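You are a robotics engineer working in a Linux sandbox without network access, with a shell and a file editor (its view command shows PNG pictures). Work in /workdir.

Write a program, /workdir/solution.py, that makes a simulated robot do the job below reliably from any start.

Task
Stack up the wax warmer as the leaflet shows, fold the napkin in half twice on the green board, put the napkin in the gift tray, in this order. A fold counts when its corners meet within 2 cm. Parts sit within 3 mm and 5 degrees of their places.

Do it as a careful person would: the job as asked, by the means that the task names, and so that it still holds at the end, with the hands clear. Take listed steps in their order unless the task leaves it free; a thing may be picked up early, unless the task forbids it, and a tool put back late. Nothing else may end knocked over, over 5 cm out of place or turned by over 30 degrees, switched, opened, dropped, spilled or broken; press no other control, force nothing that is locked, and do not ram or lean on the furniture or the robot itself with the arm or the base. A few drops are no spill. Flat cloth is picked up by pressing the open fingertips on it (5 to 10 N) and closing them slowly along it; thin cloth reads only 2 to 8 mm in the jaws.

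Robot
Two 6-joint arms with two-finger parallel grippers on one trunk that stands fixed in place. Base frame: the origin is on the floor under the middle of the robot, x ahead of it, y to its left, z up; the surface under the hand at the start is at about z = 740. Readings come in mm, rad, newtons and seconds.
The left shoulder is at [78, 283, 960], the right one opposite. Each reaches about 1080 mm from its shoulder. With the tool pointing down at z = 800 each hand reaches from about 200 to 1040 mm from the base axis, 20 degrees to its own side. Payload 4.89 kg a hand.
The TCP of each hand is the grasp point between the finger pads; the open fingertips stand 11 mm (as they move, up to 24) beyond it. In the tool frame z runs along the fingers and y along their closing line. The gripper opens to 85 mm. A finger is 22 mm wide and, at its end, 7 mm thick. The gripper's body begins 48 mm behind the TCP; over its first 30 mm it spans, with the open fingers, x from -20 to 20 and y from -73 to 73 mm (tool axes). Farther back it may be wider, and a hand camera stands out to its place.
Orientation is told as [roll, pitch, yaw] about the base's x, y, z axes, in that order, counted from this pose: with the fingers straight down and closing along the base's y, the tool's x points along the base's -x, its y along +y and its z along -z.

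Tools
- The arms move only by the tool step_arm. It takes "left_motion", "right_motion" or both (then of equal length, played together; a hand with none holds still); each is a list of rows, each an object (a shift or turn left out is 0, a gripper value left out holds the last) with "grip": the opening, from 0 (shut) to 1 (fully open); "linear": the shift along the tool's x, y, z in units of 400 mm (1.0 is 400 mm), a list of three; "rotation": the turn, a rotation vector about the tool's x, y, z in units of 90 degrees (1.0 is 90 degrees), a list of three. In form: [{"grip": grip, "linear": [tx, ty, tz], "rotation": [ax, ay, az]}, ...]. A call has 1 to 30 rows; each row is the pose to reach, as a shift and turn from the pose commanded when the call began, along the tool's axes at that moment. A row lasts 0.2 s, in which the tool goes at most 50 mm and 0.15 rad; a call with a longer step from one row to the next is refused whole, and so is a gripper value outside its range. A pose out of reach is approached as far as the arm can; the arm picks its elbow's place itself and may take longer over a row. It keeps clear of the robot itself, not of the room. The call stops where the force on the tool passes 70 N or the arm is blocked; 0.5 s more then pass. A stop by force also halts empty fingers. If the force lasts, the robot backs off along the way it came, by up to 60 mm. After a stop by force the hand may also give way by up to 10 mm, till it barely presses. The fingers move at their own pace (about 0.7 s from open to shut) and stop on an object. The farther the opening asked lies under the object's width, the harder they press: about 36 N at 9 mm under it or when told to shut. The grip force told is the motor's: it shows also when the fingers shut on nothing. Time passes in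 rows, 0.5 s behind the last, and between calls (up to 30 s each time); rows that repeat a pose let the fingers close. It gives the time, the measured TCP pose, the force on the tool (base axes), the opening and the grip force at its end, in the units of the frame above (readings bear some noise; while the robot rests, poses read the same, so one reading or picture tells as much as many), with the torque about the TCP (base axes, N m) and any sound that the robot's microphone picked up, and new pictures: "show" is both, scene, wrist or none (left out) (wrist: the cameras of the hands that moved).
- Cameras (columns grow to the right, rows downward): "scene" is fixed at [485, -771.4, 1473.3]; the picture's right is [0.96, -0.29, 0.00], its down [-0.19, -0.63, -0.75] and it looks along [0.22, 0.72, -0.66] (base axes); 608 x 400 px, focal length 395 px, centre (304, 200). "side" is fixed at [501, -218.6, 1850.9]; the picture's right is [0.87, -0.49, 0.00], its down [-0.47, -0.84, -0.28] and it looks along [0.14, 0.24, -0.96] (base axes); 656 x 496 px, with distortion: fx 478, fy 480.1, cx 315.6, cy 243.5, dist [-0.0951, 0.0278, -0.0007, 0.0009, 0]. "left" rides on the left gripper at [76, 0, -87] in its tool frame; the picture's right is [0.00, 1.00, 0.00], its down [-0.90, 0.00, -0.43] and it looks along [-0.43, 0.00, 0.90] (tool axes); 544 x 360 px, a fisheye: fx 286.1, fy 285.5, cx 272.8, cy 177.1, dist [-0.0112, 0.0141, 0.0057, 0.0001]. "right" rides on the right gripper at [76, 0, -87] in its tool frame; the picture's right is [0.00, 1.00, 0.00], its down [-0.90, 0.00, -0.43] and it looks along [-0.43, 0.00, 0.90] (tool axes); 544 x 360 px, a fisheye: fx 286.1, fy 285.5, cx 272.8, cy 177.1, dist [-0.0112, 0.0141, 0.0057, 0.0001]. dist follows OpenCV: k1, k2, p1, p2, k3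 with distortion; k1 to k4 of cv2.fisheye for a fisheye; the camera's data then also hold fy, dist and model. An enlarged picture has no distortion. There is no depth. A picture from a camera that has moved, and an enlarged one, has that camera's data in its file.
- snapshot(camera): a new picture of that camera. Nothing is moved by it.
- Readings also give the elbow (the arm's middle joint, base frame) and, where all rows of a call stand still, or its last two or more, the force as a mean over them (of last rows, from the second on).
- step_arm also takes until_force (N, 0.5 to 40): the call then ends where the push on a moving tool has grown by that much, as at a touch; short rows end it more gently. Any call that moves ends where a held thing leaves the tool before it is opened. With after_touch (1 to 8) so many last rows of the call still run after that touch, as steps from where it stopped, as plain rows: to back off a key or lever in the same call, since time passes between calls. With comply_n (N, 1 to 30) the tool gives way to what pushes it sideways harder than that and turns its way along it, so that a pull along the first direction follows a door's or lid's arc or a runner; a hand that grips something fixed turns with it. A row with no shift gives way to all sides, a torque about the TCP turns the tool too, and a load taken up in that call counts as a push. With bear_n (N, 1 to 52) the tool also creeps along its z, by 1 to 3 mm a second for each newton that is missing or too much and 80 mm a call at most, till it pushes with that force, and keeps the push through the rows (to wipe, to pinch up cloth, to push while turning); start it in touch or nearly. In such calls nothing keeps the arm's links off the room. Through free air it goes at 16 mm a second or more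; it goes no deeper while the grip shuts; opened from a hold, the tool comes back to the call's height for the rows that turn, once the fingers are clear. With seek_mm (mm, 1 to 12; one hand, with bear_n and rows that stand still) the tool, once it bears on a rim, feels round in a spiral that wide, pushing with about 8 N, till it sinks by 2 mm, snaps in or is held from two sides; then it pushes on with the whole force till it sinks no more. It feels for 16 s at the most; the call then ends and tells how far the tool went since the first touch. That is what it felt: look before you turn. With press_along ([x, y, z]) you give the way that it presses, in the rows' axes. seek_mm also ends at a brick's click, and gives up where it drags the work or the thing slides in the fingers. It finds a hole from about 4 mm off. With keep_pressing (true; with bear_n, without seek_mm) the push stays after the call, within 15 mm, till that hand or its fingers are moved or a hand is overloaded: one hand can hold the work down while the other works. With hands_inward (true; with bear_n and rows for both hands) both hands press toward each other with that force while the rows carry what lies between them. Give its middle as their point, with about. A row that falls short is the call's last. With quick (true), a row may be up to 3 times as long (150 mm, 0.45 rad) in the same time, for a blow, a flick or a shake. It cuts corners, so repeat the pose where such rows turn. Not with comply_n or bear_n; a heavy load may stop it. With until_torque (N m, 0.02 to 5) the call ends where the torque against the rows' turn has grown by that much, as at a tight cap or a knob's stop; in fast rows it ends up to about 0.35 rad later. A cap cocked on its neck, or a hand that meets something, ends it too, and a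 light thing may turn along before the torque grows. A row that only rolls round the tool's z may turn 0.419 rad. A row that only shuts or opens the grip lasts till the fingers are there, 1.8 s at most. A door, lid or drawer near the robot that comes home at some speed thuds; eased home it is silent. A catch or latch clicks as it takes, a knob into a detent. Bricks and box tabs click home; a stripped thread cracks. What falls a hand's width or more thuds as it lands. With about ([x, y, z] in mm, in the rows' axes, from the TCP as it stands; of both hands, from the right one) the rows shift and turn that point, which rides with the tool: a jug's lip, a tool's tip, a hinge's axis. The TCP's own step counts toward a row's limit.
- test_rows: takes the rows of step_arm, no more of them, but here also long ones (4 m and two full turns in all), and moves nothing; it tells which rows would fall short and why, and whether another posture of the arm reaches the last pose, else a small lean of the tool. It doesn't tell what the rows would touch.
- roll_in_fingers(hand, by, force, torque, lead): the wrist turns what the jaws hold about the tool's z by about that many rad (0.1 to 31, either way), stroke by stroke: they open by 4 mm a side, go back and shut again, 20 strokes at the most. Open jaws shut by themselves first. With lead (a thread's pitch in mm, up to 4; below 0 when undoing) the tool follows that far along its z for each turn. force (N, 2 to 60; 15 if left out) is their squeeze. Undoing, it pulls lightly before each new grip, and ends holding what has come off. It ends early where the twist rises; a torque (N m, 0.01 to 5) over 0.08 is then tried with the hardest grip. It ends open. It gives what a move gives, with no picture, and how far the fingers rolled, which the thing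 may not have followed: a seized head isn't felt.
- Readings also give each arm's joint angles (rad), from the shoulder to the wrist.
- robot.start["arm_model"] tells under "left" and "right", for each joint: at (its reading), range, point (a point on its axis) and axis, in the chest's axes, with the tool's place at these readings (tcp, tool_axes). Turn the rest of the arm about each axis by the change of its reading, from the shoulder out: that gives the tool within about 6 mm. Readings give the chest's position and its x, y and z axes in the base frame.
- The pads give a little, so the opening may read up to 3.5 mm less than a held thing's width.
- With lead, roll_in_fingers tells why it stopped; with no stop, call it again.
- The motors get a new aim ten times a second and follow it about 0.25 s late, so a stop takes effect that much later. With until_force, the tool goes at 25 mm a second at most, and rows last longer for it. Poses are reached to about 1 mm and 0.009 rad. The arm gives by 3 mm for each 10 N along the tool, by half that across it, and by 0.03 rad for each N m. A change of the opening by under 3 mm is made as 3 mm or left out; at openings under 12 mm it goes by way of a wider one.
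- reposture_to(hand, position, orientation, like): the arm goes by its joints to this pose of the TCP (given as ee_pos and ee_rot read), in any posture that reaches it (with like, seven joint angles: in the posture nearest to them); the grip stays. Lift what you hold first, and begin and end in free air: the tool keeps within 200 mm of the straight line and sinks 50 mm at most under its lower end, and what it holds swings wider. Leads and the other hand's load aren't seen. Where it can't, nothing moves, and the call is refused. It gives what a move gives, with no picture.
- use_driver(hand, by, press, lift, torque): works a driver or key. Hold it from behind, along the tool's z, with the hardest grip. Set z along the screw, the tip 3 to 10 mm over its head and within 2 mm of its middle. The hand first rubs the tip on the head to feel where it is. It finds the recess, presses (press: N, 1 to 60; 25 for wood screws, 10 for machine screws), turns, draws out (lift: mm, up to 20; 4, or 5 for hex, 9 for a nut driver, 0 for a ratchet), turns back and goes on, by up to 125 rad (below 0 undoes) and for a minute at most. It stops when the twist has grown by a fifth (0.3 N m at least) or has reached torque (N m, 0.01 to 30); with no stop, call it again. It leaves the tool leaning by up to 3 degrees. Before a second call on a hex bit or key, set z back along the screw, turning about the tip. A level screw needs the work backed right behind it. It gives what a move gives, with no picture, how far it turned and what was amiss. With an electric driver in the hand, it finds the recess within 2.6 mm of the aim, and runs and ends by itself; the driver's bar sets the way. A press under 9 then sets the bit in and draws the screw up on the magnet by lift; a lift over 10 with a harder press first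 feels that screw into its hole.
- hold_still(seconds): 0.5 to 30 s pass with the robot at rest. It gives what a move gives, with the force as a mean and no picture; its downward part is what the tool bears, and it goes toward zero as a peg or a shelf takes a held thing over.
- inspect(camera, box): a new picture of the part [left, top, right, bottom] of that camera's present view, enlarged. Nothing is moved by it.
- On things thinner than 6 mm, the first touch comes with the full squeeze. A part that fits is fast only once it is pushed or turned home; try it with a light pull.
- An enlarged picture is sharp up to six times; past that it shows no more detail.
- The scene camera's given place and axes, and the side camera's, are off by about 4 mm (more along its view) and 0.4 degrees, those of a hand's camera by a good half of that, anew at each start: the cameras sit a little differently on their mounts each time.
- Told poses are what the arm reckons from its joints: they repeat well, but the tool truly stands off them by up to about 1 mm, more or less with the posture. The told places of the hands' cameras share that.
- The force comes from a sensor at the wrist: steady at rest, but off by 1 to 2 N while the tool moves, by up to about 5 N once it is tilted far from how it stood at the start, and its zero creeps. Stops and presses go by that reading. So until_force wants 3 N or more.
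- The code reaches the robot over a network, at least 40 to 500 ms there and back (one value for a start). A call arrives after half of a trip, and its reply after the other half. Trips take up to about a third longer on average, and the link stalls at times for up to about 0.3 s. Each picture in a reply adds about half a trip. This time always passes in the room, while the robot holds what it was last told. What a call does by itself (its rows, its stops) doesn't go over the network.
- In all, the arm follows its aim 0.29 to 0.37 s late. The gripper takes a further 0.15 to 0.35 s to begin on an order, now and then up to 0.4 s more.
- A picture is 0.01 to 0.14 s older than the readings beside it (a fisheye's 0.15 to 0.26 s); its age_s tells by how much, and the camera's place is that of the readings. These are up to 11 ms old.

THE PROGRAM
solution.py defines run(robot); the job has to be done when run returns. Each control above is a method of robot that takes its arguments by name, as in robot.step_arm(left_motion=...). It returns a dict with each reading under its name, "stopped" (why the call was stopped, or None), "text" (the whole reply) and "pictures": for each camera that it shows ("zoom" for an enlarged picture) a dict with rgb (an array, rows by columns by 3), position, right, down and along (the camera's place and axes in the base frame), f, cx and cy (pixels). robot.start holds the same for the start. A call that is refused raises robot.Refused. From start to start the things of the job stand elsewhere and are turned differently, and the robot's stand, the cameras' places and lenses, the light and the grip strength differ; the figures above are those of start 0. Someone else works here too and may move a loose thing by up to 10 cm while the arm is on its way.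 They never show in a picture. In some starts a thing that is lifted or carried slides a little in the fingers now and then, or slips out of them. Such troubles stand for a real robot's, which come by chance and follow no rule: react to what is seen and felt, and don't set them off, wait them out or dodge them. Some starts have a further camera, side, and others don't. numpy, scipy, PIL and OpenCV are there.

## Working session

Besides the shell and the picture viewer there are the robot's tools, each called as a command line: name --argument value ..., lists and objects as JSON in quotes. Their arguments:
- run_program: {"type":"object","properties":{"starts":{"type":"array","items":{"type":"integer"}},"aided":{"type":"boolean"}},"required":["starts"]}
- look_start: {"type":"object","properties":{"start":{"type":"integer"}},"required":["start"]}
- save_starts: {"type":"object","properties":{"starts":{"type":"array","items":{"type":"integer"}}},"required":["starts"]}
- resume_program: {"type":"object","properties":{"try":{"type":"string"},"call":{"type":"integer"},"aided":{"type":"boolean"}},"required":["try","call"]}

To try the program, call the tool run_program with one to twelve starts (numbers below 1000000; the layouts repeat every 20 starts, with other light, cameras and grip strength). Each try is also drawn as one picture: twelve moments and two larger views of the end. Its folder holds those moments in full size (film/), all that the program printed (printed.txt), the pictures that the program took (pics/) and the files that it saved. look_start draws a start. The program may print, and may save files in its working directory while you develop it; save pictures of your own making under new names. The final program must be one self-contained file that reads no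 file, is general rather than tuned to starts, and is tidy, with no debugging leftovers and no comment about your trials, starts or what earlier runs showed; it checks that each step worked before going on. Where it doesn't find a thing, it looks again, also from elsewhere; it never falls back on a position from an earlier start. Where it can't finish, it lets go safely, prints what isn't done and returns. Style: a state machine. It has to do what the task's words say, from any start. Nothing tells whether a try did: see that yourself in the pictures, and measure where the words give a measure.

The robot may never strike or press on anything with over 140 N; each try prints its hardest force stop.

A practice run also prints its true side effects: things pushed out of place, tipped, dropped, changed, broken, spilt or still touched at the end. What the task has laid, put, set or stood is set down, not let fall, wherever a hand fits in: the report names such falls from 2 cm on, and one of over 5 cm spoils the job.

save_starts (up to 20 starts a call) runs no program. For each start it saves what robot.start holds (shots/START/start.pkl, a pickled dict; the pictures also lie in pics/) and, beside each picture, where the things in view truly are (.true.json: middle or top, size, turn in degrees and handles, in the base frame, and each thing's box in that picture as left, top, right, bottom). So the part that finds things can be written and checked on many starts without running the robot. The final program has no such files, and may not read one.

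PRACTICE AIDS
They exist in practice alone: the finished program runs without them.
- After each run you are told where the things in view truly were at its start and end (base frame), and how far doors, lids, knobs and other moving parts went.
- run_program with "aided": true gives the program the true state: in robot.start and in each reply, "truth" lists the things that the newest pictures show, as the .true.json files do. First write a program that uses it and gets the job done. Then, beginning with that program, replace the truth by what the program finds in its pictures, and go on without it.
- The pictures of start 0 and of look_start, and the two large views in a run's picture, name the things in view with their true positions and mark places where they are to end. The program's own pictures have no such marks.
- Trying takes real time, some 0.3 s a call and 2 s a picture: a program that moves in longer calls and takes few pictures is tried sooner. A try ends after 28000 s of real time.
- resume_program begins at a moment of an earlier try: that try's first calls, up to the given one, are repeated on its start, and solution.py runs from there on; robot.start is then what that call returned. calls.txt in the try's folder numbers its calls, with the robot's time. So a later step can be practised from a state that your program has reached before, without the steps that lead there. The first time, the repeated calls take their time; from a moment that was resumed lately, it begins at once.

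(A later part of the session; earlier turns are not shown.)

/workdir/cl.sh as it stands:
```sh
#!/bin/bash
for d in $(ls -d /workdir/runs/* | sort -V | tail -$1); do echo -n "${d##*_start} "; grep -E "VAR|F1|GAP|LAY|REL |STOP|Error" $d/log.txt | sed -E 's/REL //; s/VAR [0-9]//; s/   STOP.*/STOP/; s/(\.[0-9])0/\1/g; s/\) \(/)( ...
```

run_program --starts '[1122,1123,1124,1129,1130,1138]' --aided true

```text
start 1122: the program ran to its end; ended at 371 s after 203 calls; force stops 0; side effects: none; picture: runs/088_start1122/film.png
truly, at the start (base frame, mm): warmer foot middle [743.0, 181.0, 750.0], turned 16.0 degrees; tealight cup middle [598.0, 156.0, 749.0], turned 165.0 degrees; tealight middle [848.0, 404.0, 756.0], turned -18.0 degrees; warmer sleeve middle [710.0, 287.0, 775.0], turned -91.0 degrees; copper collar middle [896.0, 222.0, 749.0], turned 101.0 degrees; melting dish middle [928.0, 312.0, 750.0], turned 38.0 degrees; wax tart middle [628.0, 260.0, 748.0], turned 148.0 degrees; pierced dome middle [624.0, 411.0, 760.0], turned 13.0 degrees; napkin middle [749.0, -82.0, 744.0], its own corners [[588.0, 46.0, 745.0], [619.0, -233.0, 745.0], [902.0, -206.0, 745.0], [870.0, 74.0, 745.0]], 100% lying open; green board top [760.0, -70.0, 744.0], turned -90.0 degrees; gift tray top [684.0, -377.0, 745.0], turned -92.0 degrees; gift tray middle [684.0, -377.0, 751.0], turned -92.0 degrees
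truly, at the end (base frame, mm): warmer foot middle [743.0, 181.0, 750.0], turned 16.0 degrees; tealight cup middle [598.0, 156.0, 749.0], turned 165.0 degrees; tealight middle [848.0, 404.0, 756.0], turned -18.0 degrees; warmer sleeve middle [710.0, 287.0, 775.0], turned -91.0 degrees; copper collar middle [896.0, 222.0, 749.0], turned 101.0 degrees; melting dish middle [928.0, 312.0, 750.0], turned 38.0 degrees; wax tart middle [628.0, 260.0, 748.0], turned 148.0 degrees; pierced dome middle [624.0, 411.0, 760.0], turned 13.0 degrees; napkin middle [695.0, -370.0, 748.0], its own corners [[630.0, -294.0, 748.0], [622.0, -306.0, 746.0], [646.0, -293.0, 746.0], [640.0, -293.0, 747.0]], 28% lying open; green board top [760.0, -70.0, 744.0], turned -90.0 degrees; gift tray top [684.0, -377.0, 745.0], turned -92.0 degrees; gift tray middle [684.0, -377.0, 751.0], turned -92.0 degrees
Done: stack the wax warmer
Done: fold the napkin twice
Done: put the napkin in the gift tray

start 1123: the program ran to its end; ended at 372 s after 202 calls; force stops 0; side effects: none; picture: runs/088_start1123/film.png
truly, at the start (base frame, mm): warmer foot middle [571.0, 376.0, 750.0], turned 90.0 degrees; tealight cup middle [702.0, 510.0, 749.0], turned -157.0 degrees; tealight middle [561.0, 591.0, 756.0], turned 104.0 degrees; warmer sleeve middle [860.0, 506.0, 775.0], turned -115.0 degrees; copper collar middle [678.0, 359.0, 749.0], turned -174.0 degrees; melting dish middle [797.0, 358.0, 750.0], turned -168.0 degrees; wax tart middle [631.0, 508.0, 748.0], turned -3.0 degrees; pierced dome middle [765.0, 609.0, 760.0], turned 167.0 degrees; napkin middle [693.0, 104.0, 744.0], its own corners [[541.0, 243.0, 745.0], [553.0, -38.0, 745.0], [837.0, -30.0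, 745.0], [824.0, 251.0, 745.0]], 100% lying open; green board top [710.0, 80.0, 744.0], turned -90.0 degrees; gift tray top [722.0, -231.0, 745.0], turned -90.0 degrees; gift tray middle [722.0, -231.0, 751.0], turned -90.0 degrees; wax tablet middle [705.0, 820.0, 789.0], turned -82.0 degrees; folded class t-shirt middle [752.0, 827.0, 771.0], turned -89.0 degrees; folded class t-shirt middle [744.0, 819.0, 750.0], turned -91.0 degrees
truly, at the end (base frame, mm): warmer foot middle [571.0, 376.0, 750.0], turned 90.0 degrees; tealight cup middle [702.0, 510.0, 749.0], turned -157.0 degrees; tealight middle [561.0, 591.0, 756.0], turned 104.0 degrees; warmer sleeve middle [860.0, 506.0, 775.0], turned -115.0 degrees; copper collar middle [678.0, 359.0, 749.0], turned -174.0 degrees; melting dish middle [797.0, 358.0, 750.0], turned -168.0 degrees; wax tart middle [631.0, 508.0, 748.0], turned -3.0 degrees; pierced dome middle [765.0, 609.0, 760.0], turned 167.0 degrees; napkin middle [726.0, -232.0, 748.0], its own corners [[663.0, -155.0, 748.0], [658.0, -161.0, 746.0], [679.0, -154.0, 746.0], [672.0, -156.0, 748.0]], 28% lying open; green board top [710.0, 80.0, 744.0], turned -90.0 degrees; gift tray top [722.0, -231.0, 745.0], turned -90.0 degrees; gift tray middle [722.0, -231.0, 751.0], turned -90.0 degrees
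Done: stack the wax warmer
Done: fold the napkin twice
Done: put the napkin in the gift tray

start 1124: the program ran to its end; ended at 399 s after 203 calls; force stops 0; side effects: none; picture: runs/088_start1124/film.png
truly, at the start (base frame, mm): warmer foot middle [710.0, 198.0, 750.0], turned -101.0 degrees; tealight cup middle [586.0, 279.0, 749.0], turned 157.0 degrees; tealight middle [853.0, 237.0, 756.0], turned 144.0 degrees; warmer sleeve middle [808.0, 434.0, 775.0], turned -10.0 degrees; copper collar middle [771.0, 308.0, 749.0], turned -12.0 degrees; melting dish middle [863.0, 341.0, 750.0], turned 36.0 degrees; wax tart middle [526.0, 217.0, 748.0], turned 88.0 degrees; pierced dome middle [598.0, 404.0, 760.0], turned 116.0 degrees; napkin middle [735.0, -79.0, 744.0], its own corners [[593.0, 70.0, 745.0], [585.0, -211.0, 745.0], [869.0, -223.0, 745.0], [876.0, 58.0, 745.0]], 100% lying open; green board top [710.0, -70.0, 744.0], turned -90.0 degrees; gift tray top [743.0, -371.0, 745.0], turned -91.0 degrees; warmer leaflet middle [1050.0, 100.0, 873.0], turned -85.0 degrees; gift tray middle [743.0, -371.0, 751.0], turned -91.0 degrees; wax tablet middle [705.0, 670.0, 789.0], turned -82.0 degrees; folded class t-shirt middle [752.0, 677.0, 771.0], turned -89.0 degrees; folded class t-shirt middle [744.0, 669.0, 750.0], turned -91.0 degrees
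truly, at the end (base frame, mm): warmer foot middle [710.0, 198.0, 750.0], turned -101.0 degrees; tealight cup middle [586.0, 279.0, 749.0], turned 157.0 degrees; tealight middle [853.0, 237.0, 756.0], turned 144.0 degrees; warmer sleeve middle [808.0, 434.0, 775.0], turned -10.0 degrees; copper collar middle [771.0, 308.0, 749.0], turned -12.0 degrees; melting dish middle [863.0, 341.0, 750.0], turned 36.0 degrees; wax tart middle [526.0, 217.0, 748.0], turned 88.0 degrees; pierced dome middle [598.0, 404.0, 760.0], turned 116.0 degrees; napkin middle [742.0, -374.0, 749.0], its own corners [[684.0, -307.0, 749.0], [676.0, -306.0, 746.0], [686.0, -286.0, 746.0], [693.0, -300.0, 748.0]], 29% lying open; green board top [710.0, -70.0, 744.0], turned -90.0 degrees; gift tray top [743.0, -371.0, 745.0], turned -91.0 degrees; gift tray middle [743.0, -371.0, 751.0], turned -91.0 degrees; wax tablet middle [705.0, 670.0, 789.0], turned -82.0 degrees; folded class t-shirt middle [752.0, 677.0, 771.0], turned -89.0 degrees; folded class t-shirt middle [744.0, 669.0, 750.0], turned -91.0 degrees
Done: stack the wax warmer
Done: fold the napkin twice
Done: put the napkin in the gift tray

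start 1129: the program ran to its end; ended at 416 s after 204 calls; force stops 0; side effects: none; picture: runs/088_start1129/film.png
truly, at the start (base frame, mm): warmer foot middle [758.0, 332.0, 750.0], turned -146.0 degrees; tealight cup middle [597.0, 308.0, 749.0], turned -103.0 degrees; tealight middle [688.0, 456.0, 756.0], turned -16.0 degrees; warmer sleeve middle [624.0, 563.0, 775.0], turned -122.0 degrees; copper collar middle [879.0, 326.0, 749.0], turned 35.0 degrees; melting dish middle [921.0, 452.0, 750.0], turned -92.0 degrees; wax tart middle [628.0, 374.0, 748.0], turned 143.0 degrees; pierced dome middle [803.0, 498.0, 760.0], turned 72.0 degrees; napkin middle [762.0, 63.0, 744.0], its own corners [[623.0, 215.0, 745.0], [610.0, -66.0, 745.0], [893.0, -84.0, 745.0], [906.0, 197.0, 745.0]], 100% lying open; green board top [760.0, 80.0, 744.0], turned -90.0 degrees; gift tray top [696.0, -245.0, 745.0], turned -94.0 degrees; gift tray middle [696.0, -245.0, 751.0], turned -94.0 degrees
truly, at the end (base frame, mm): warmer foot middle [758.0, 332.0, 750.0], turned -146.0 degrees; tealight cup middle [597.0, 308.0, 749.0], turned -103.0 degrees; tealight middle [688.0, 456.0, 756.0], turned -16.0 degrees; warmer sleeve middle [624.0, 563.0, 775.0], turned -122.0 degrees; copper collar middle [879.0, 326.0, 749.0], turned 35.0 degrees; melting dish middle [921.0, 452.0, 750.0], turned -92.0 degrees; wax tart middle [628.0, 374.0, 748.0], turned 143.0 degrees; pierced dome middle [803.0, 498.0, 760.0], turned 72.0 degrees; napkin middle [698.0, -248.0, 748.0], its own corners [[637.0, -168.0, 747.0], [631.0, -180.0, 746.0], [655.0, -167.0, 746.0], [647.0, -167.0, 747.0]], 28% lying open; green board top [760.0, 80.0, 744.0], turned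 -90.0 degrees; gift tray top [696.0, -245.0, 745.0], turned -94.0 degrees; gift tray middle [696.0, -245.0, 751.0], turned -94.0 degrees
Done: stack the wax warmer
Done: fold the napkin twice
Done: put the napkin in the gift tray

start 1130: the program ran to its end; ended at 365 s after 215 calls; force stops 0; side effects: none; picture: runs/088_start1130/film.png
truly, at the start (base frame, mm): warmer foot middle [633.0, 242.0, 750.0], turned 112.0 degrees; tealight cup middle [524.0, 439.0, 749.0], turned -129.0 degrees; tealight middle [470.0, 275.0, 756.0], turned 38.0 degrees; warmer sleeve middle [775.0, 291.0, 775.0], turned -74.0 degrees; copper collar middle [683.0, 357.0, 749.0], turned -85.0 degrees; melting dish middle [802.0, 190.0, 750.0], turned 80.0 degrees; wax tart middle [647.0, 528.0, 748.0], turned 32.0 degrees; pierced dome middle [782.0, 395.0, 760.0], turned -149.0 degrees; napkin middle [598.0, -9.0, 744.0], its own corners [[453.0, 138.0, 745.0], [451.0, -144.0, 745.0], [735.0, -151.0, 745.0], [736.0, 131.0, 745.0]], 100% lying open; green board top [610.0, -20.0, 744.0], turned -90.0 degrees; gift tray top [586.0, -322.0, 745.0], turned -87.0 degrees; gift tray middle [586.0, -322.0, 751.0], turned -87.0 degrees
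truly, at the end (base frame, mm): warmer foot middle [633.0, 242.0, 750.0], turned 112.0 degrees; tealight cup middle [524.0, 439.0, 749.0], turned -129.0 degrees; tealight middle [470.0, 275.0, 756.0], turned 38.0 degrees; warmer sleeve middle [775.0, 291.0, 775.0], turned -74.0 degrees; copper collar middle [683.0, 357.0, 749.0], turned -85.0 degrees; melting dish middle [802.0, 190.0, 750.0], turned 80.0 degrees; wax tart middle [647.0, 528.0, 748.0], turned 32.0 degrees; pierced dome middle [782.0, 395.0, 760.0], turned -149.0 degrees; napkin middle [593.0, -327.0, 748.0], its own corners [[517.0, -261.0, 746.0], [537.0, -250.0, 746.0], [548.0, -245.0, 746.0], [532.0, -258.0, 747.0]], 29% lying open; green board top [610.0, -20.0, 744.0], turned -90.0 degrees; gift tray top [587.0, -322.0, 745.0], turned -87.0 degrees; gift tray middle [587.0, -322.0, 751.0], turned -87.0 degrees; wax tablet middle [605.0, 720.0, 789.0], turned -82.0 degrees; folded class t-shirt middle [652.0, 727.0, 771.0], turned -89.0 degrees; folded class t-shirt middle [644.0, 719.0, 750.0], turned -91.0 degrees
Done: stack the wax warmer
Done: fold the napkin twice
Done: put the napkin in the gift tray

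start 1138: the program ran to its end; ended at 391 s after 205 calls; force stops 0; side effects: none; picture: runs/088_start1138/film.png
truly, at the start (base frame, mm): warmer foot middle [787.0, 152.0, 750.0], turned -175.0 degrees; tealight cup middle [673.0, 221.0, 749.0], turned -147.0 degrees; tealight middle [641.0, 112.0, 756.0], turned -147.0 degrees; warmer sleeve middle [771.0, 295.0, 775.0], turned -40.0 degrees; copper collar middle [903.0, 151.0, 749.0], turned 38.0 degrees; melting dish middle [876.0, 260.0, 750.0], turned -8.0 degrees; wax tart middle [644.0, 378.0, 748.0], turned 50.0 degrees; pierced dome middle [782.0, 400.0, 760.0], turned -101.0 degrees; napkin middle [784.0, -141.0, 744.0], its own corners [[636.0, 3.0, 745.0], [640.0, -279.0, 745.0], [923.0, -280.0, 745.0], [920.0, 1.0, 745.0]], 100% lying open; green board top [760.0, -120.0, 744.0], turned -90.0 degrees; gift tray top [781.0, -430.0, 745.0], turned -95.0 degrees; gift tray middle [781.0, -430.0, 751.0], turned -95.0 degrees; wax tablet middle [755.0, 620.0, 789.0], turned -82.0 degrees; folded class t-shirt middle [802.0, 627.0, 771.0], turned -89.0 degrees
truly, at the end (base frame, mm): warmer foot middle [787.0, 152.0, 750.0], turned -175.0 degrees; tealight cup middle [673.0, 221.0, 749.0], turned -147.0 degrees; tealight middle [641.0, 112.0, 756.0], turned -147.0 degrees; warmer sleeve middle [771.0, 295.0, 775.0], turned -40.0 degrees; copper collar middle [903.0, 151.0, 749.0], turned 38.0 degrees; melting dish middle [876.0, 260.0, 750.0], turned -8.0 degrees; wax tart middle [644.0, 378.0, 748.0], turned 50.0 degrees; pierced dome middle [782.0, 400.0, 760.0], turned -101.0 degrees; napkin middle [789.0, -422.0, 748.0], its own corners [[735.0, -340.0, 748.0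], [719.0, -358.0, 746.0], [746.0, -341.0, 746.0], [741.0, -341.0, 747.0]], 28% lying open; green board top [760.0, -120.0, 744.0], turned -90.0 degrees; gift tray top [781.0, -430.0, 745.0], turned -95.0 degrees; wax tablet middle [755.0, 620.0, 789.0], turned -82.0 degrees; gift tray middle [781.0, -430.0, 751.0], turned -95.0 degrees; folded class t-shirt middle [802.0, 627.0, 771.0], turned -89.0 degrees; folded class t-shirt middle [794.0, 619.0, 750.0], turned -91.0 degrees
Done: stack the wax warmer
Done: fold the napkin twice
Done: put the napkin in the gift tray
```

```bash
cd /workdir; ./cl.sh 6 400
```

```text
1122 g1.9 1.9|F1 (-5,2)(-1,3)|g4.7 5.3|(-12,1)(10,0)(-6,-14)=22|(-12,0)(10,1)(-5,-14)=22|(-10,-1)(6,1)(-15,-15)=26|g1.9|x (-10,1)(7,1)(-15,-15)=27|T(-10,-1)(6,0)(-18,-13)=27|T(-10,-1)(6,0)(-18,-13)=27|
1123 g2.0 2.0|F1 (-5,2)(-2,2)|g2.4 4.4|(-12,-1)(10,0)(-5,-13)=22|(-11,-1)(11,1)(-4,-13)=22|(-10,0)(7,1)(-14,-14)=26|g9.9|x (-10,0)(7,2)(-13,-13)=25|T(-9,1)(7,2)(-14,-5)=22|T(-9,1)(7,2)(-14,-5)=22|
1124 g2.1 2.1|F1 (-6,2)(0,3)|g4.7 2.3|(-11,-1)(4,1)(-6,-22)=25|(-11,-1)(4,1)(-5,-23)=26|(-8,-2)(-6,9)(-15,-14)=25|g2.1|x (-12,-9)(-6,9)(-15,-15)=26|T(-9,-7)(-7,14)(-17,-6)=22|T(-9,-7)(-7,14)(-17,-6)=22|
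1129 g1.9 1.9|F1 (-6,2)(0,3)|g4.0 4.8|(-15,-3)(9,0)(-8,-16)=24|(-15,-4)(9,0)(-7,-17)=24|(-11,-2)(8,1)(-13,-16)=27|g1.6|x (-11,1)(9,1)(-12,-16)=27|T(-10,-1)(8,0)(-16,-13)=27|T(-10,-1)(8,0)(-16,-13)=27|
1130 g2.1 2.1|F1 (-4,2)(0,3)|g2.4 5.1|(-13,-2)(10,0)(-2,-12)=23|(-13,-2)(9,0)(-3,-12)=22|(-11,-2)(7,1)(-6,-8)=18|g2.4|x (-14,-6)(10,9)(-2,0)=28|T(-15,-3)(16,13)(5,8)=35|T(-15,-3)(16,13)(5,8)=35|
1138 g2.9 3.9|F1 (-8,2)(0,2)|g4.7 5.7|(-12,0)(8,1)(-10,-19)=27|(-11,-1)(7,0)(-10,-20)=26|(-7,1)(5,2)(-17,-19)=30|STOP|g1.6|x (-8,2)(5,2)(-17,-19)=30|T(-6,1)(5,0)(-22,-17)=32|T(-6,1)(5,0)(-22,-17)=32|
```

```bash
cd /workdir; ls; wc -l src/*.py src_ctx8/*.py; cat src_ctx8/g_cloth.py
```

```text
__pycache__
base.py
cl.sh
cloth.py
counter.txt
dat.py
dev.py
exp1.py
exp10.py
exp11.py
exp12.py
exp13.py
exp2.py
exp3.py
exp4.py
exp5.py
exp6.py
exp7.py
exp8.py
exp9.py
harness_ctx7.py
last.sh
lg.sh
lib.py
log.txt
mont.py
mounts.pkl
pics
runs
s1.py
shots
sim.py
sm.sh
solution.py
src
src_ctx6
src_ctx8
st.sh
start0
t1.py
t10.py
t11.py
t12.py
t13.py
t14.py
t15.py
t16.py
t17.py
t18.py
t19.py
t2.py
t20.py
t21.py
t22.py
t23.py
t3.py
t4.py
t5.py
t6.py
t7.py
t8.py
t9.py
tr.py
v0.py
view
zm.sh
   153 src/a_base.py
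    99 src/b_view.py
    91 src/c_parts.py
    71 src/d_flat.py
   110 src/e_rig.py
   338 src/f_job.py
   312 src/g_cloth.py
   153 src_ctx8/a_base.py
    99 src_ctx8/b_view.py
    91 src_ctx8/c_parts.py
    71 src_ctx8/d_flat.py
   110 src_ctx8/e_rig.py
   337 src_ctx8/f_job.py
   282 src_ctx8/g_cloth.py
  2317 total
    # ------------------------------------------------------------ looking at the napkin

    def map_from_above(self, hand, centre, half, step=1., height=235):
        """Two looks, since in one the fingers hide the far side."""
        y = max(centre[1], -130) if hand == 'left' else centre[1]
        views = [self.look_from(hand, at((min(centre[0] + dx, 810), y), self.table + height) + self.detour / 3)
                 for dx in (-40, 55)]
        if hand == 'right' and self.tray is None:
            self.rig.cameras[hand].learn_table(views, plane(at(self.board + (225, -150, 0), self.table), 35, 150, 4))
        return FlatMap(views, centre, half, step)

    def find_board(self):
        self.rig.grip(['left'], WIDE)
        middle = at((690, -20) if self.board is None else self.board, self.table + 4)
        board = self.map_from_above('left', middle, 330, 2., 290).outline('board', 'napkin', least=200)
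        if board is None:
            return self.find_board
        self.board = board.centre
        return self.find_tray if abs(board.size[0] - board.size[1]) < 20 else self.find_board

    def see_tray(self):
        middle = self.board - LEFT * 320 if self.tray is None else self.tray.centre
        flat = self.map_from_above('right', at(middle, self.table + 20), 240, 2.)
        tray = flat.outline('tray', least=150)
        if tray is not None:
            self.tray = tray
        return tray

    def find_tray(self):
        self.rig.travel(self.parked('left'), self.safe_level)
        return self.see_napkin if self.see_tray() else self.find_tray

    def see_napkin(self):
        """How the napkin lies on the board says what is to be done next."""
        self.rig.travel(self.parked('right'), self.safe_level)
        middle = self.board if self.napkin is None else self.napkin
        self.flat = self.map_from_above('left', at(middle, self.board[2] + 2), 260)
        napkin = self.flat.outline('napkin')
        if napkin is None:
            self.napkin = None
            return self.see_napkin
        if apart(napkin.centre, middle) > 70:
            self.napkin = napkin.centre
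            return self.see_napkin
        self.napkin, self.shape = napkin.centre, napkin
        if self.spread is None:
            self.spread = napkin.size
        halved = tuple(napkin.size < .7 * self.spread)
        if halved == (False, False):
            return self.first_fold
        if halved == (True, False):
            return self.second_fold
        if halved == (True, True):
            self.done[1:] = STEPS[1:2]
            return self.to_tray if self.smoothed else self.smooth_on_board
        raise GiveUp('the napkin lies crooked')

    # ------------------------------------------------------------ handling cloth

    def press(self, hands, force=7.):
        """Bear on the cloth with the open fingertips."""
        rig = self.rig
        idle = {hand: rig.push(hand) for hand in hands}
        sink = dict.fromkeys(hands, 7.)
        for _ in range(9):
            rig.follow({hand: [(rig.tcp(hand) - UP * sink[hand] * share, rig.axes(hand), None)
                               for share in (1 / 3, 2 / 3, 1, 1, 1)] for hand in hands})
            push = {hand: rig.push(hand) - idle[hand] for hand in hands}
            if all(abs(push[hand] - force) < 1.5 for hand in hands):
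                return
            sink = {hand: 2.5 if push[hand] < 1.5 else (force - push[hand]) * .35 for hand in hands}

    def pinch(self, spots, opening):
        """Pinch up the cloth at each hand's (point, axes)."""
        rig = self.rig
        for height in (45, 6):
            rig.go({hand: (tips_at(point + UP * height, axes), axes, opening) for hand, (point, axes) in spots.items()},
                   dwell=2)
        self.press(spots)
        rig.follow({hand: [(rig.tcp(hand) - rig.axes(hand)[:, 2] * (tip_length(gap) - tip_length(opening)),
                            rig.axes(hand), gap) for gap in closing(opening)] for hand in spots})
        rig.grip(spots, 0, rows=6)
        if self.pinched(spots):
            return True
        self.let_cloth_go(spots)
        return False

    def pinched(self, hands):
        return all(self.rig.gap(hand) > .7 for hand in hands)

    def draw(self, ways):
        """Follow the ways with pinched cloth, going on after a stop as long as the cloth is still held."""
        for _ in range(4):
            if self.rig.follow(ways) is None or not self.pinched(ways):
                break
            hand = next(iter(ways))
            reached = int(np.argmin([length(pose[0] - self.rig.tcp(hand)) for pose in ways[hand]]))
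            ways = {hand: way[reached:] for hand, way in ways.items()}

    def let_cloth_go(self, hands, opening=34.):
        rig = self.rig
        rise = {hand: UP * (2 + opening / 8 * abs(rig.axes(hand)[2, 1])) for hand in hands}
        rig.follow({hand: [(rig.tcp(hand) + rise[hand] * i, rig.axes(hand), opening * i / 4)
                           for i in (1, 2, 3, 4, 4, 4)] for hand in hands})
        rig.shift(hands, UP * 50, step=12)

    def laying_ways(self, starts, run, tilt, last_height):
        """Ways on which a hanging fold is drawn along and lowered, the fingers trailing by tilt."""
        hinge = turn(np.cross(UP, run), tilt)
        shares = np.linspace(0, 1, 25)
        heights = np.interp(shares, [0, .4, 1], [143, 103, last_height])
        return {hand: [(tips_at(point + run * share + UP * height, hinge @ axes), hinge @ axes, None)
                       for share, height in zip(shares, heights)] for hand, (point, axes) in starts.items()}

    def hang_and_lay(self, spots, choices):
        """Lift the pinched line until both halves hang, then lay them along the first ways in reach."""
        rig = self.rig
        ways = next((ways for ways in choices
                     if all(in_reach(hand, *pose[:2]) for hand in ways for pose in ways[hand])), choices[-1])
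        for height, step in ((40, 6), (146, 12)):
            rig.go({hand: (tips_at(point + UP * height, axes), axes, None) for hand, (point, axes) in spots.items()},
                   step=step)
        rig.go({hand: way[0] for hand, way in ways.items()}, step=12, dwell=4)
        self.draw({hand: way[1:] for hand, way in ways.items()})
        self.let_cloth_go(spots)

    # ------------------------------------------------------------ folding

    def first_fold(self):
        """Take the middles of the left and right edges; the fold comes to lie on the far side."""
        napkin, level = self.shape, self.board[2] + 1
        middles = {hand: at(napkin.corner(1, SIDE[hand]) + napkin.corner(-1, SIDE[hand]), 2 * level) / 2
                   for hand in HANDS}
        across = unit(middles['left'] - middles['right'])
        middles = {hand: middles[hand] + napkin.ahead * shift for hand, shift in zip(HANDS, (2.3, .5))}
        spots = {hand: (middle + across * SIDE[hand] * (napkin.edge(middle, across * SIDE[hand]) - 17),
                        down(heading(across))) for hand, middle in middles.items()}
        self.rig.travel({hand: (tips_at(point + UP * 130, axes), axes, None) for hand, (point, axes) in spots.items()},
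                        self.safe_level)
        if self.pinch(spots, 40):
            half = apart(spots['left'][0], spots['right'][0]) / 2
            middle = at((np.clip(480, self.board[0] - 180, self.board[0] - 100), self.board[1] - 15), level)
            starts = {hand: (middle + LEFT * SIDE[hand] * half, down(90)) for hand in HANDS}
            self.hang_and_lay(spots, [self.laying_ways(starts, AHEAD * 150, tilt, 7) for tilt in range(30, -1, -5)])
            self.napkin = middle + AHEAD * 85
        return self.see_napkin

    def second_fold(self):
        """Take both ends of the strip's middle line; the fold comes to lie on the tray's side."""
        rig, strip, level = self.rig, self.shape, self.board[2] + 3
        spots = {}
        for hand, end, inset, lean in (('right', 1, 12, -4), ('left', -1, 19, 24)):
            outward = strip.ahead * end
            inside = self.flat.onto_stripe(strip.centre + outward * (strip.size[0] / 2 - 20), strip.left)
            point = inside + outward * (strip.edge(inside, outward, (-20, 20)) - inset)
            spots[hand] = (at(point, level), down(strip.yaw, lean))
        above = {hand: (tips_at(point + UP * 110, axes), axes, None) for hand, (point, axes) in spots.items()}
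        rig.travel({**above, 'left': (above['left'][0] + LEFT * 200 + UP * 60, *above['left'][1:])}, self.safe_level)
        rig.go(above)
        if self.pinch(spots, 42):
            half = apart(spots['left'][0], spots['right'][0]) / 2
            fold_y = self.tray.centre[1] + 250
            choices = []
            for x in np.linspace(np.clip(self.tray.centre[0], self.board[0] - 85, self.board[0] + 85),
                                 self.board[0] - 85, 12):
                starts = {'right': (at((x + half, fold_y + 190), level - 2), down(0, -4)),
                          'left': (at((x - half, fold_y + 190), level - 2), down(0, 24))}
                choices.append(self.laying_ways(starts, LEFT * -190, 30, 10))
            self.hang_and_lay(spots, choices)
            self.napkin = (rig.tcp('left') + rig.tcp('right')) / 2 + LEFT * 80
            rig.go({'right': (rig.tcp('right') + (0, -150, 100), down(), None),
                    'left': (rig.tcp('left') + UP * 100, down(), None)})
        return self.see_napkin

    def smooth(self, napkin, floor):
        """Stroke the springy folds flat with the shut fingers, which also draws the upper layers even."""
        rig, axes = self.rig, down(napkin.yaw)
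        meeting = at(napkin.centre + napkin.ahead * napkin.edge(napkin.centre, napkin.ahead, (-40, -30))
                     - napkin.left * napkin.edge(napkin.centre, -napkin.left, (30, 40)), floor)
        rig.travel({'right': (tips_at(meeting + UP * 110, axes), axes, 0)}, self.safe_level)
        for stroke in self.STROKES:
            start, end = (meeting + napkin.ahead * x + napkin.left * y for x, y in stroke)
            way = np.linspace(start + UP * 35, end + UP * 2, 12)
            rig.go({'right': (tips_at(way[0], axes), axes, 0)}, dwell=1)
            rig.follow({'right': [(tips_at(point, axes), axes, None) for point in (*way, way[-1], way[-1])]})
            rig.shift(['right'], UP * 45, step=9)
        rig.grip(['right'], WIDE)

    def smooth_on_board(self):
        self.rig.travel(self.parked('left'), self.safe_level)
        self.smooth(self.shape, self.board[2])
        self.smoothed = True
        return self.see_napkin

    # ------------------------------------------------------------ into the tray

    def scoop(self):
        """Slide one finger under the second fold and shut the jaws on all four layers."""
        rig, napkin, opening, roll = self.rig, self.shape, 30, 50
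        axes = turn(napkin.ahead, roll) @ down(napkin.yaw)
        fold = at(napkin.centre - napkin.left * napkin.edge(napkin.centre, -napkin.left, (-10, 0, 10)), self.board[2])
        outside = fold + napkin.left * (opening / 2 * math.cos(math.radians(roll)) - 16)
        rig.travel({'right': (tips_at(outside + UP * 90, axes, opening), axes, opening)}, self.safe_level)
        rig.go({'right': (tips_at(outside + UP * 8, axes, opening), axes, opening)}, dwell=2)
        rig.shift(['right'], -UP * 14, step=3, until_force=3)
        rig.settle()
        rig.shift(['right'], UP * .6, dwell=1)
        rig.shift(['right'], napkin.left * 38, step=5, dwell=2)
        rig.follow({'right': [(rig.tcp('right'), axes, gap) for gap in closing(opening)]})
        rig.grip(['right'], 0)
        return self.pinched(['right'])

    def slip_off(self):
        self.rig.grip(['right'], 22)
        self.rig.shift(['right'], -self.rig.axes('right')[:, 2] * 50, step=8)

    def to_tray(self):
        """Draw the napkin by its second fold over the tray's rim, so that it trails flat behind."""
        rig, napkin = self.rig, self.shape
        rig.travel(self.parked('left'), self.safe_level)
        if not self.see_tray():
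            return self.to_tray
        self.smoothed = False
        if not self.scoop():
            self.slip_off()
            return self.see_napkin
        grip = rig.tcp('right') + rig.axes('right')[:, 2] * tip_length(0)
        goal = at(self.tray.centre - self.tray.left * 53, self.table + 25)
        distance, way = apart(grip, goal), []
        for share in np.linspace(0, 1, int(distance / 9) + 1)[1:]:
            height = np.interp(share * distance, [0, 40, distance - 60, distance],
                               [grip[2], self.table + 56, self.table + 56, goal[2]])
            axes = turn(UP, napkin.yaw + (self.tray.yaw - napkin.yaw) * share) @ turn(AHEAD, 50 - 15 * share) @ down()
            tips = at(grip + (goal - grip) * (min(1, 2 * share), share, 0), height)
            way.append((tips - axes[:, 2] * tip_length(0), axes, None))
        self.draw({'right': way})
        self.slip_off()
        return self.check_tray

    def check_tray(self):
        self.rig.grip(['right'], WIDE)
        flat = self.map_from_above('right', at(self.tray.centre, self.table + 10), 260)
        napkin, tray = flat.outline('napkin'), flat.outline('tray', least=150)
        if napkin is None or tray is None:
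            return self.check_tray
        if tray.overhang(napkin) > 0:
            raise GiveUp('the napkin is not wholly in the tray')
        if not self.smoothed:
            self.smooth(napkin, self.table + 5)
            self.smoothed = True
            return self.check_tray
        self.done.append(STEPS[2])
        return None

    # ------------------------------------------------------------ the end

    def withdraw(self):
        """Set down whatever is still held, and take the hands clear."""
        rig = self.rig
        if self.held is not None:
            self.put_back()
        hands = [hand for hand in HANDS if .7 < rig.gap(hand) < 10]
        if hands:
            rig.shift(hands, UP * (self.table + 45 - min(rig.tcp(hand)[2] for hand in hands)), step=5, until_force=4)
            self.let_cloth_go(hands)
        for hand in HANDS:
            rig.shift([hand], UP * max(0, self.safe_level - rig.tcp(hand)[2]), step=25)
        rig.move({**self.parked('left'), **self.parked('right')})


def run(robot):
    job = Job(robot)
    try:
        job.run()
    except (GiveUp, robot.Refused) as trouble:
        print('Stopped: %s.' % trouble)
    try:
        job.withdraw()
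    except robot.Refused as trouble:
        print('The hands could not be taken clear: %s' % trouble)
    for step in STEPS:
        print('%s: %s' % ('Done' if step in job.done else 'NOT DONE', step))
```

```bash
cd /workdir; diff src_ctx8/g_cloth.py src/g_cloth.py; for f in a_base b_view c_parts d_flat e_rig f_job; do diff src_ctx8/$f.py src/$f.py; done; cat dev.py; cat solution.py
```

```text
54a55,56
>             if self.facing != -90 or abs(napkin.yaw) > 15:
>                 return self.turn_to_tray
107,113c109,113
<     def laying_ways(self, starts, run, tilt, last_height):
<         """Ways on which a hanging fold is drawn along and lowered, the fingers trailing by tilt."""
<         hinge = turn(np.cross(UP, run), tilt)
<         shares = np.linspace(0, 1, 25)
<         heights = np.interp(shares, [0, .4, 1], [143, 103, last_height])
<         return {hand: [(tips_at(point + run * share + UP * height, hinge @ axes), hinge @ axes, None)
<                        for share, height in zip(shares, heights)] for hand, (point, axes) in starts.items()}
---
>     def hang(self, spots):
>         """Lift the pinched line until both halves hang."""
>         for height, step in ((40, 6), (146, 12)):
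>             self.rig.go({hand: (tips_at(point + UP * height, axes), axes, None)
>                          for hand, (point, axes) in spots.items()}, step=step)
115,117c115,132
<     def hang_and_lay(self, spots, choices):
<         """Lift the pinched line until both halves hang, then lay them along the first ways in reach."""
<         rig = self.rig
---
>     def ways_of_fold(self, half, leans, stations, step=9):
>         """Ways of the hands that hold a fold by its ends, through stations of its middle.
> 
>         A station is (x, y, height over the board, heading in which the fold leads, how far the fingers trail).
>         """
>         stations = np.array(stations, float)
>         legs = np.diff(stations, axis=0)
>         marks = np.cumsum([0, *np.maximum(np.linalg.norm(legs[:, :3], axis=1), 2.2 * np.abs(legs[:, 3:]).max(1))])
>         ways = {hand: [] for hand in HANDS}
>         for x, y, height, course, tilt in resample(stations, marks, int(marks[-1] / step) + 2):
>             for hand in HANDS:
>                 axes = turn(UP, course) @ turn(LEFT, tilt) @ leans[hand]
>                 point = turn(UP, course) @ LEFT * SIDE[hand] * half + (x, y, self.board[2] + 1 + height)
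>                 ways[hand].append((tips_at(point, axes), axes, None))
>         return ways
> 
>     def lay(self, choices):
>         """Draw the hanging fold along the first ways that are in reach, and let it go."""
120,123c135
<         for height, step in ((40, 6), (146, 12)):
<             rig.go({hand: (tips_at(point + UP * height, axes), axes, None) for hand, (point, axes) in spots.items()},
<                    step=step)
<         rig.go({hand: way[0] for hand, way in ways.items()}, step=12, dwell=4)
---
>         self.rig.go({hand: way[0] for hand, way in ways.items()}, step=12, dwell=4)
125c137
<         self.let_cloth_go(spots)
---
>         self.let_cloth_go(HANDS)
141,145c153,159
<             half = apart(spots['left'][0], spots['right'][0]) / 2
<             middle = at((np.clip(480, self.board[0] - 180, self.board[0] - 100), self.board[1] - 15), level)
<             starts = {hand: (middle + LEFT * SIDE[hand] * half, down(90)) for hand in HANDS}
<             self.hang_and_lay(spots, [self.laying_ways(starts, AHEAD * 150, tilt, 7) for tilt in range(30, -1, -5)])
<             self.napkin = middle + AHEAD * 85
---
>             half, leans = apart(spots['left'][0], spots['right'][0]) / 2, dict.fromkeys(HANDS, down(90))
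>             x, y = np.clip(480, self.board[0] - 180, self.board[0] - 100), self.board[1] - 15
>             self.hang(spots)
>             self.lay([self.ways_of_fold(half, leans, [(x + run, y, height, 0, tilt) for run, height in
>                                                       ((0, 143), (60, 103), (150, 7))], 8.7)
>                       for tilt in range(30, -1, -5)])
>             self.napkin = at((x + 85, y), level)
149c163,166
<         """Take both ends of the strip's middle line; the fold comes to lie on the tray's side."""
---
>         """Take both ends of the strip's middle line, and draw it back onto the board over the table's edge.
> 
>         The edge combs the four layers straight; lowered onto the board, their corners would catch and curl.
>         """
151,152c168,169
<         spots = {}
<         for hand, end, inset, lean in (('right', 1, 12, -4), ('left', -1, 19, 24)):
---
>         spots, leans = {}, {}
>         for hand, end, inset, lean in (('left', 1, FI, -4), ('right', -1, NI, 24)):
156c173
<             spots[hand] = (at(point, level), down(strip.yaw, lean))
---
>             spots[hand], leans[hand] = (at(point, level), down(strip.yaw, lean)), down(90, lean)
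158c175
<         rig.travel({**above, 'left': (above['left'][0] + LEFT * 200 + UP * 60, *above['left'][1:])}, self.safe_level)
---
>         rig.travel({**above, 'right': (above['right'][0] + (0, -200, 60), *above['right'][1:])}, self.safe_level)
161,172c178,202
<             half = apart(spots['left'][0], spots['right'][0]) / 2
<             fold_y = self.tray.centre[1] + 250
<             choices = []
<             for x in np.linspace(np.clip(self.tray.centre[0], self.board[0] - 85, self.board[0] + 85),
<                                  self.board[0] - 85, 12):
<                 starts = {'right': (at((x + half, fold_y + 190), level - 2), down(0, -4)),
<                           'left': (at((x - half, fold_y + 190), level - 2), down(0, 24))}
<                 choices.append(self.laying_ways(starts, LEFT * -190, 30, 10))
<             self.hang_and_lay(spots, choices)
<             self.napkin = (rig.tcp('left') + rig.tcp('right')) / 2 + LEFT * 80
<             rig.go({'right': (rig.tcp('right') + (0, -150, 100), down(), None),
<                     'left': (rig.tcp('left') + UP * 100, down(), None)})
---
>             left, right = spots['left'][0], spots['right'][0]
>             half, edge, y = apart(left, right) / 2, self.board[0] - 215, self.board[1] - 50
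>             self.hang(spots)
>             self.draw(self.ways_of_fold(half, leans, [(*(left + right)[:2] / 2, 148, strip.yaw - 90, 0),
>                                                       (edge - 45, y, 148, 0, 0), (edge - 45, y, H2, 0, 0)], 12))
>             self.lay([self.ways_of_fold(half, leans, [(edge - 45, y, H2, 0, 0), (edge, y, H2, 0, tilt),
>                                                       (edge + D2, y, H2, 0, tilt), (edge + 205, y, 10, 0, tilt)])
>                       for tilt in range(T2, -1, -5)])
>             self.napkin, self.facing = at((edge + 130, y), level), 0
>             rig.go({hand: (rig.tcp(hand) + (0, 100 * SIDE[hand], 110), down(), None) for hand in HANDS})
>         return self.see_napkin
> 
>     def turn_to_tray(self):
>         """Slide the folded napkin round under the fingertips, till its second fold faces the tray."""
>         rig, napkin, opening = self.rig, self.shape, 70
>         self.facing += (napkin.yaw - self.facing + 45) % 90 - 45
>         start, axes = at(napkin.centre, self.board[2] + 3), down(self.facing + 45)
>         goal = at((np.clip(self.tray.centre[0], self.board[0] - 80, self.board[0]), self.board[1] - 20), start[2])
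>         rig.travel(self.parked('left'), self.safe_level)
>         rig.travel({'right': (tips_at(start + UP * 100, axes), axes, opening)}, self.safe_level)
>         rig.go({'right': (tips_at(start + UP * 8, axes, opening), axes, opening)}, step=25, dwell=2)
>         self.press(['right'], 8)
>         rig.move({'right': (rig.tcp('right') + goal - start - UP * 2, down(-45), None)}, step=8, dwell=2)
>         rig.shift(['right'], UP * 60, step=12)
>         self.napkin, self.facing = goal, -90
28a29
>         self.facing = 0               # heading in which the second fold faces
# dev harness: logging and recording around the program
import os,re,pickle,time,traceback
_lf=open('log.txt','w')
def _f(x):
    if isinstance(x,np.ndarray): return '('+','.join('%.1f'%v for v in x.ravel())+')'
    if isinstance(x,(float,np.floating)): return '%.2f'%x
    return str(x)
def log(*a): print(*map(_f,a),file=_lf,flush=True)
def startno():
    m=re.search(r'start(\d+)',os.getcwd()); return int(m.group(1)) if m else -1
TN={FOOT:'warmer foot',CUP:'tealight cup',TEALIGHT:'tealight',SLEEVE:'warmer sleeve',COLLAR:'copper collar',DISH:'melting dish',TART:'wax tart',DOME:'pierced dome'}
G=dict(truth={},state='',D=[],calls=0,job=None,order=None)
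_call=Rig.call
def _c(s,tool,**k):
    r=_call(s,tool,**k); G['calls']+=1
    for t in r.get('truth',[]):
        if 'top' in t or 'top' not in G['truth'].get(t['name'],{}): G['truth'][t['name']]=t
    if r.get('stopped') and 'as much as' not in r['stopped'] and not G['state'].startswith('turn'): log('   STOP',r['stopped'][:150])
    return r
Rig.call=_c
_follow=Rig.follow
def _fo(s,ways,**k):
    r=_follow(s,ways,**k)
    if r and 'short of its' in r: log('   SHORT',*[x for h in ways for x in (h,s.tcp(h),ways[h][-1][0])])
    return r
Rig.follow=_fo
_view=Rig.view
def _v(s,hand,pic):
    P=dict(pic); P['rgb']=cv2.imencode('.png',P['rgb'])[1]; c=s.cameras[hand]
    G['D'].append(dict(tag=G['state'],pic=P,pose=(s.tcp(hand),s.axes(hand)),gap=s.gap(hand),cam=(c.mount,c.table_colour),truth=dict(G['truth']),hand=hand))
    return _view(s,hand,pic)
Rig.view=_v
_fit=fit_part
def fit_part(view,part,guess,span=6.,rise=0.,**k):
    p,q=_fit(view,part,guess,span,rise,**k); t=G['truth'].get(TN[part])
    log('   fit',part.name,span,rise,p,'d',p-guess,'q',q,*(('err',p-t['centre']+UP*part.height/2,t['tilt']) if t else ())); return p,q
_ps=part_scores
def part_scores(views,part,grid,step):
    s=_ps(views,part,grid,step); G['sc'].setdefault(part,[]).append((s.copy(),grid)); return s
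_fp=find_parts
def find_parts(views,wanted,*a,**k):
    G['sc']={}; r=_fp(views,wanted,*a,**k); out=[]
    for p in wanted:
        s,grid=map(np.array,zip(*G['sc'][p])); far=np.linalg.norm((grid-r[p])[...,:2],axis=-1)>14 if p in r else 1
        out+=[p.name,r[p].astype(int).tolist() if p in r else None,'%.2f/%.2f'%((s*~far).max() if p in r else 0,(s*far).max())]
    log('   found',*out); return r
_sm=solve_mount
def solve_mount(v,f):
    r=_sm(v,f); log('   mount',r[0][:3],np.degrees(r[0][3:]),r[1],r[2]); return r
_ol=FlatMap.outline
def _o(s,*k,**kw):
    r=_ol(s,*k,**kw); log('   outline',*k,*((r.centre,r.size,r.yaw) if r else ('none',))); return r
FlatMap.outline=_o
def rel(tag):
    t=G['truth'].get('napkin')
    if not t: return
    C=np.array(t['own_corners'],float)
    if G['order'] is None:
        fi=sorted(np.argsort(C[:,0])[2:],key=lambda i:-C[i,1]); ni=sorted(np.argsort(C[:,0])[:2],key=lambda i:-C[i,1]); G['order']=[fi[0],ni[0],fi[1],ni[1]]
    C=(C[G['order']]@turn(UP,90+G['job'].facing if np.ptp(C,axis=0).max()<100 else 0))[:,:2]; D=np.linalg.norm(C[:,None]-C[None],axis=2); I=lambda v:str(tuple(int(round(x)) for x in v)).replace(' ','')
    if D.max()<100: log('REL',tag,*[I(c-C[0]) for c in C[1:]],'max',int(round(D.max())),'@%d'%C[0,1])
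    elif D[0,1]<100: log('F1',I(C[1]-C[0]),I(C[3]-C[2]))
_pinch=Job.pinch
def _p(s,spots,*a,**k):
    r=_pinch(s,spots,*a,**k)
    if not r: log('GAP fail')
    else: log('GAP',*[s.rig.gap(h) for h in spots])
    return r
Job.pinch=_p
if hasattr(Job,'scoop'):
    _scoop=Job.scoop
    def _sc(s):
        r=_scoop(s); log('GAP',s.rig.gap('right'))
        if G['truth']: s.rig.call('snapshot',camera='right'); rel('x')
        return r
    Job.scoop=_sc
def _wrap(name):
    f=getattr(Job,name)
    def g(s):
        G['job']=s; part=STACK[len(s.stack)].name if len(s.stack)<len(STACK) else ''
        G['state']=(name+' '+part).strip(); log(G['state'],'#%d'%s.attempt,'t%.0f'%s.rig.readings['clock'],'c%d'%G['calls'])
        if name in SAVE_AT: pickle.dump(dict(job={k:v for k,v in s.__dict__.items() if k in('board','napkin','spread','table','foot','done','smoothed','facing')},tray=s.tray and s.tray.points,cams={h:c.__dict__ for h,c in s.rig.cameras.items()},order=G['order']),open('state%d.pkl'%G['calls'],'wb'))
        if name=='lower': log('   held',s.held,'at',s.held_place()-s.over_stack())
        r=f(s)
        if name=='lower' : log('   LAND',part,s.seated,s.landings,G.get('high'))
        if name=='check' and len(s.stack)>1: p=list(s.stack)[-1]; log('   ON',p.name,s.stack[p],*([np.subtract(G['truth'][TN[p]]['centre'],G['truth'][TN[FOOT]]['centre']),G['truth'][TN[p]]['tilt']] if G['truth'] else []))
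        if name in('see_napkin','check_tray'): rel(name[:3])
        return r
    g.__name__=name; setattr(Job,name,g)
_hold=Job.holding
def _h(s):
    if s.held is not None: G['high']=round(s.held_place()[2]-s.table-s.part.seat,1)
    r=_hold(s)
    if not r: log('   NOT HOLDING',s.rig.gap('left'),s.rig.tcp('left'),'home',s.home,'foot',s.foot,'t',s.rig.readings['clock'],{k:G['truth'].get(TN[s.part],{}).get(k) for k in('centre','tilt')})
    return r
Job.holding=_h
SAVE_AT=('see_napkin','check_tray')
for _n in 'find_foot calibrate survey find_fallen set_aside aim grasp carry align lower check find_board find_tray see_napkin first_fold smooth_strip second_fold smooth_on_board turn_to_tray even_corner to_tray check_tray'.split():
    if hasattr(Job,_n): _wrap(_n)
_run=run
def run(robot):
    try: _run(robot)
    except Exception: log('Error',traceback.format_exc()); raise
    finally:
        log('END',G['job'] and G['job'].done,G['job'] and G['job'].rig.readings['clock'],'cpu',time.process_time()); pickle.dump(G['D'],open('data.pkl','wb'))
def cloth_only():
    def survey(s):
        s.stack=dict.fromkeys(STACK,np.zeros(3)); s.done.append(STEPS[0]); return s.find_board
    Job.survey=survey
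def stack_only():
    def find_board(s): return None
    Job.find_board=find_board

def resume(path,first='see_napkin'):
    S=pickle.load(open(path,'rb')); _init=Job.__init__
    def init(s,robot):
        _init(s,robot); s.__dict__.update(S['job']); s.stack=dict.fromkeys(STACK,np.zeros(3))
        s.tray=Outline(S['tray']); G['order']=S['order']; G['calls']=1000
        for h,c in S['cams'].items(): s.rig.cameras[h].__dict__.update(c)
    Job.__init__=init
    def find_foot(s): return getattr(s,first)
    Job.find_foot=find_foot
import glob,sys
exec(''.join(open(f).read() for f in sorted(glob.glob('/workdir/src/*.py'))))
exec(open('/workdir/dev.py').read())
H2=103; D2=90; T2=30; FI=12; NI=19
Job.MOST_VISITS=4; cloth_only()
```

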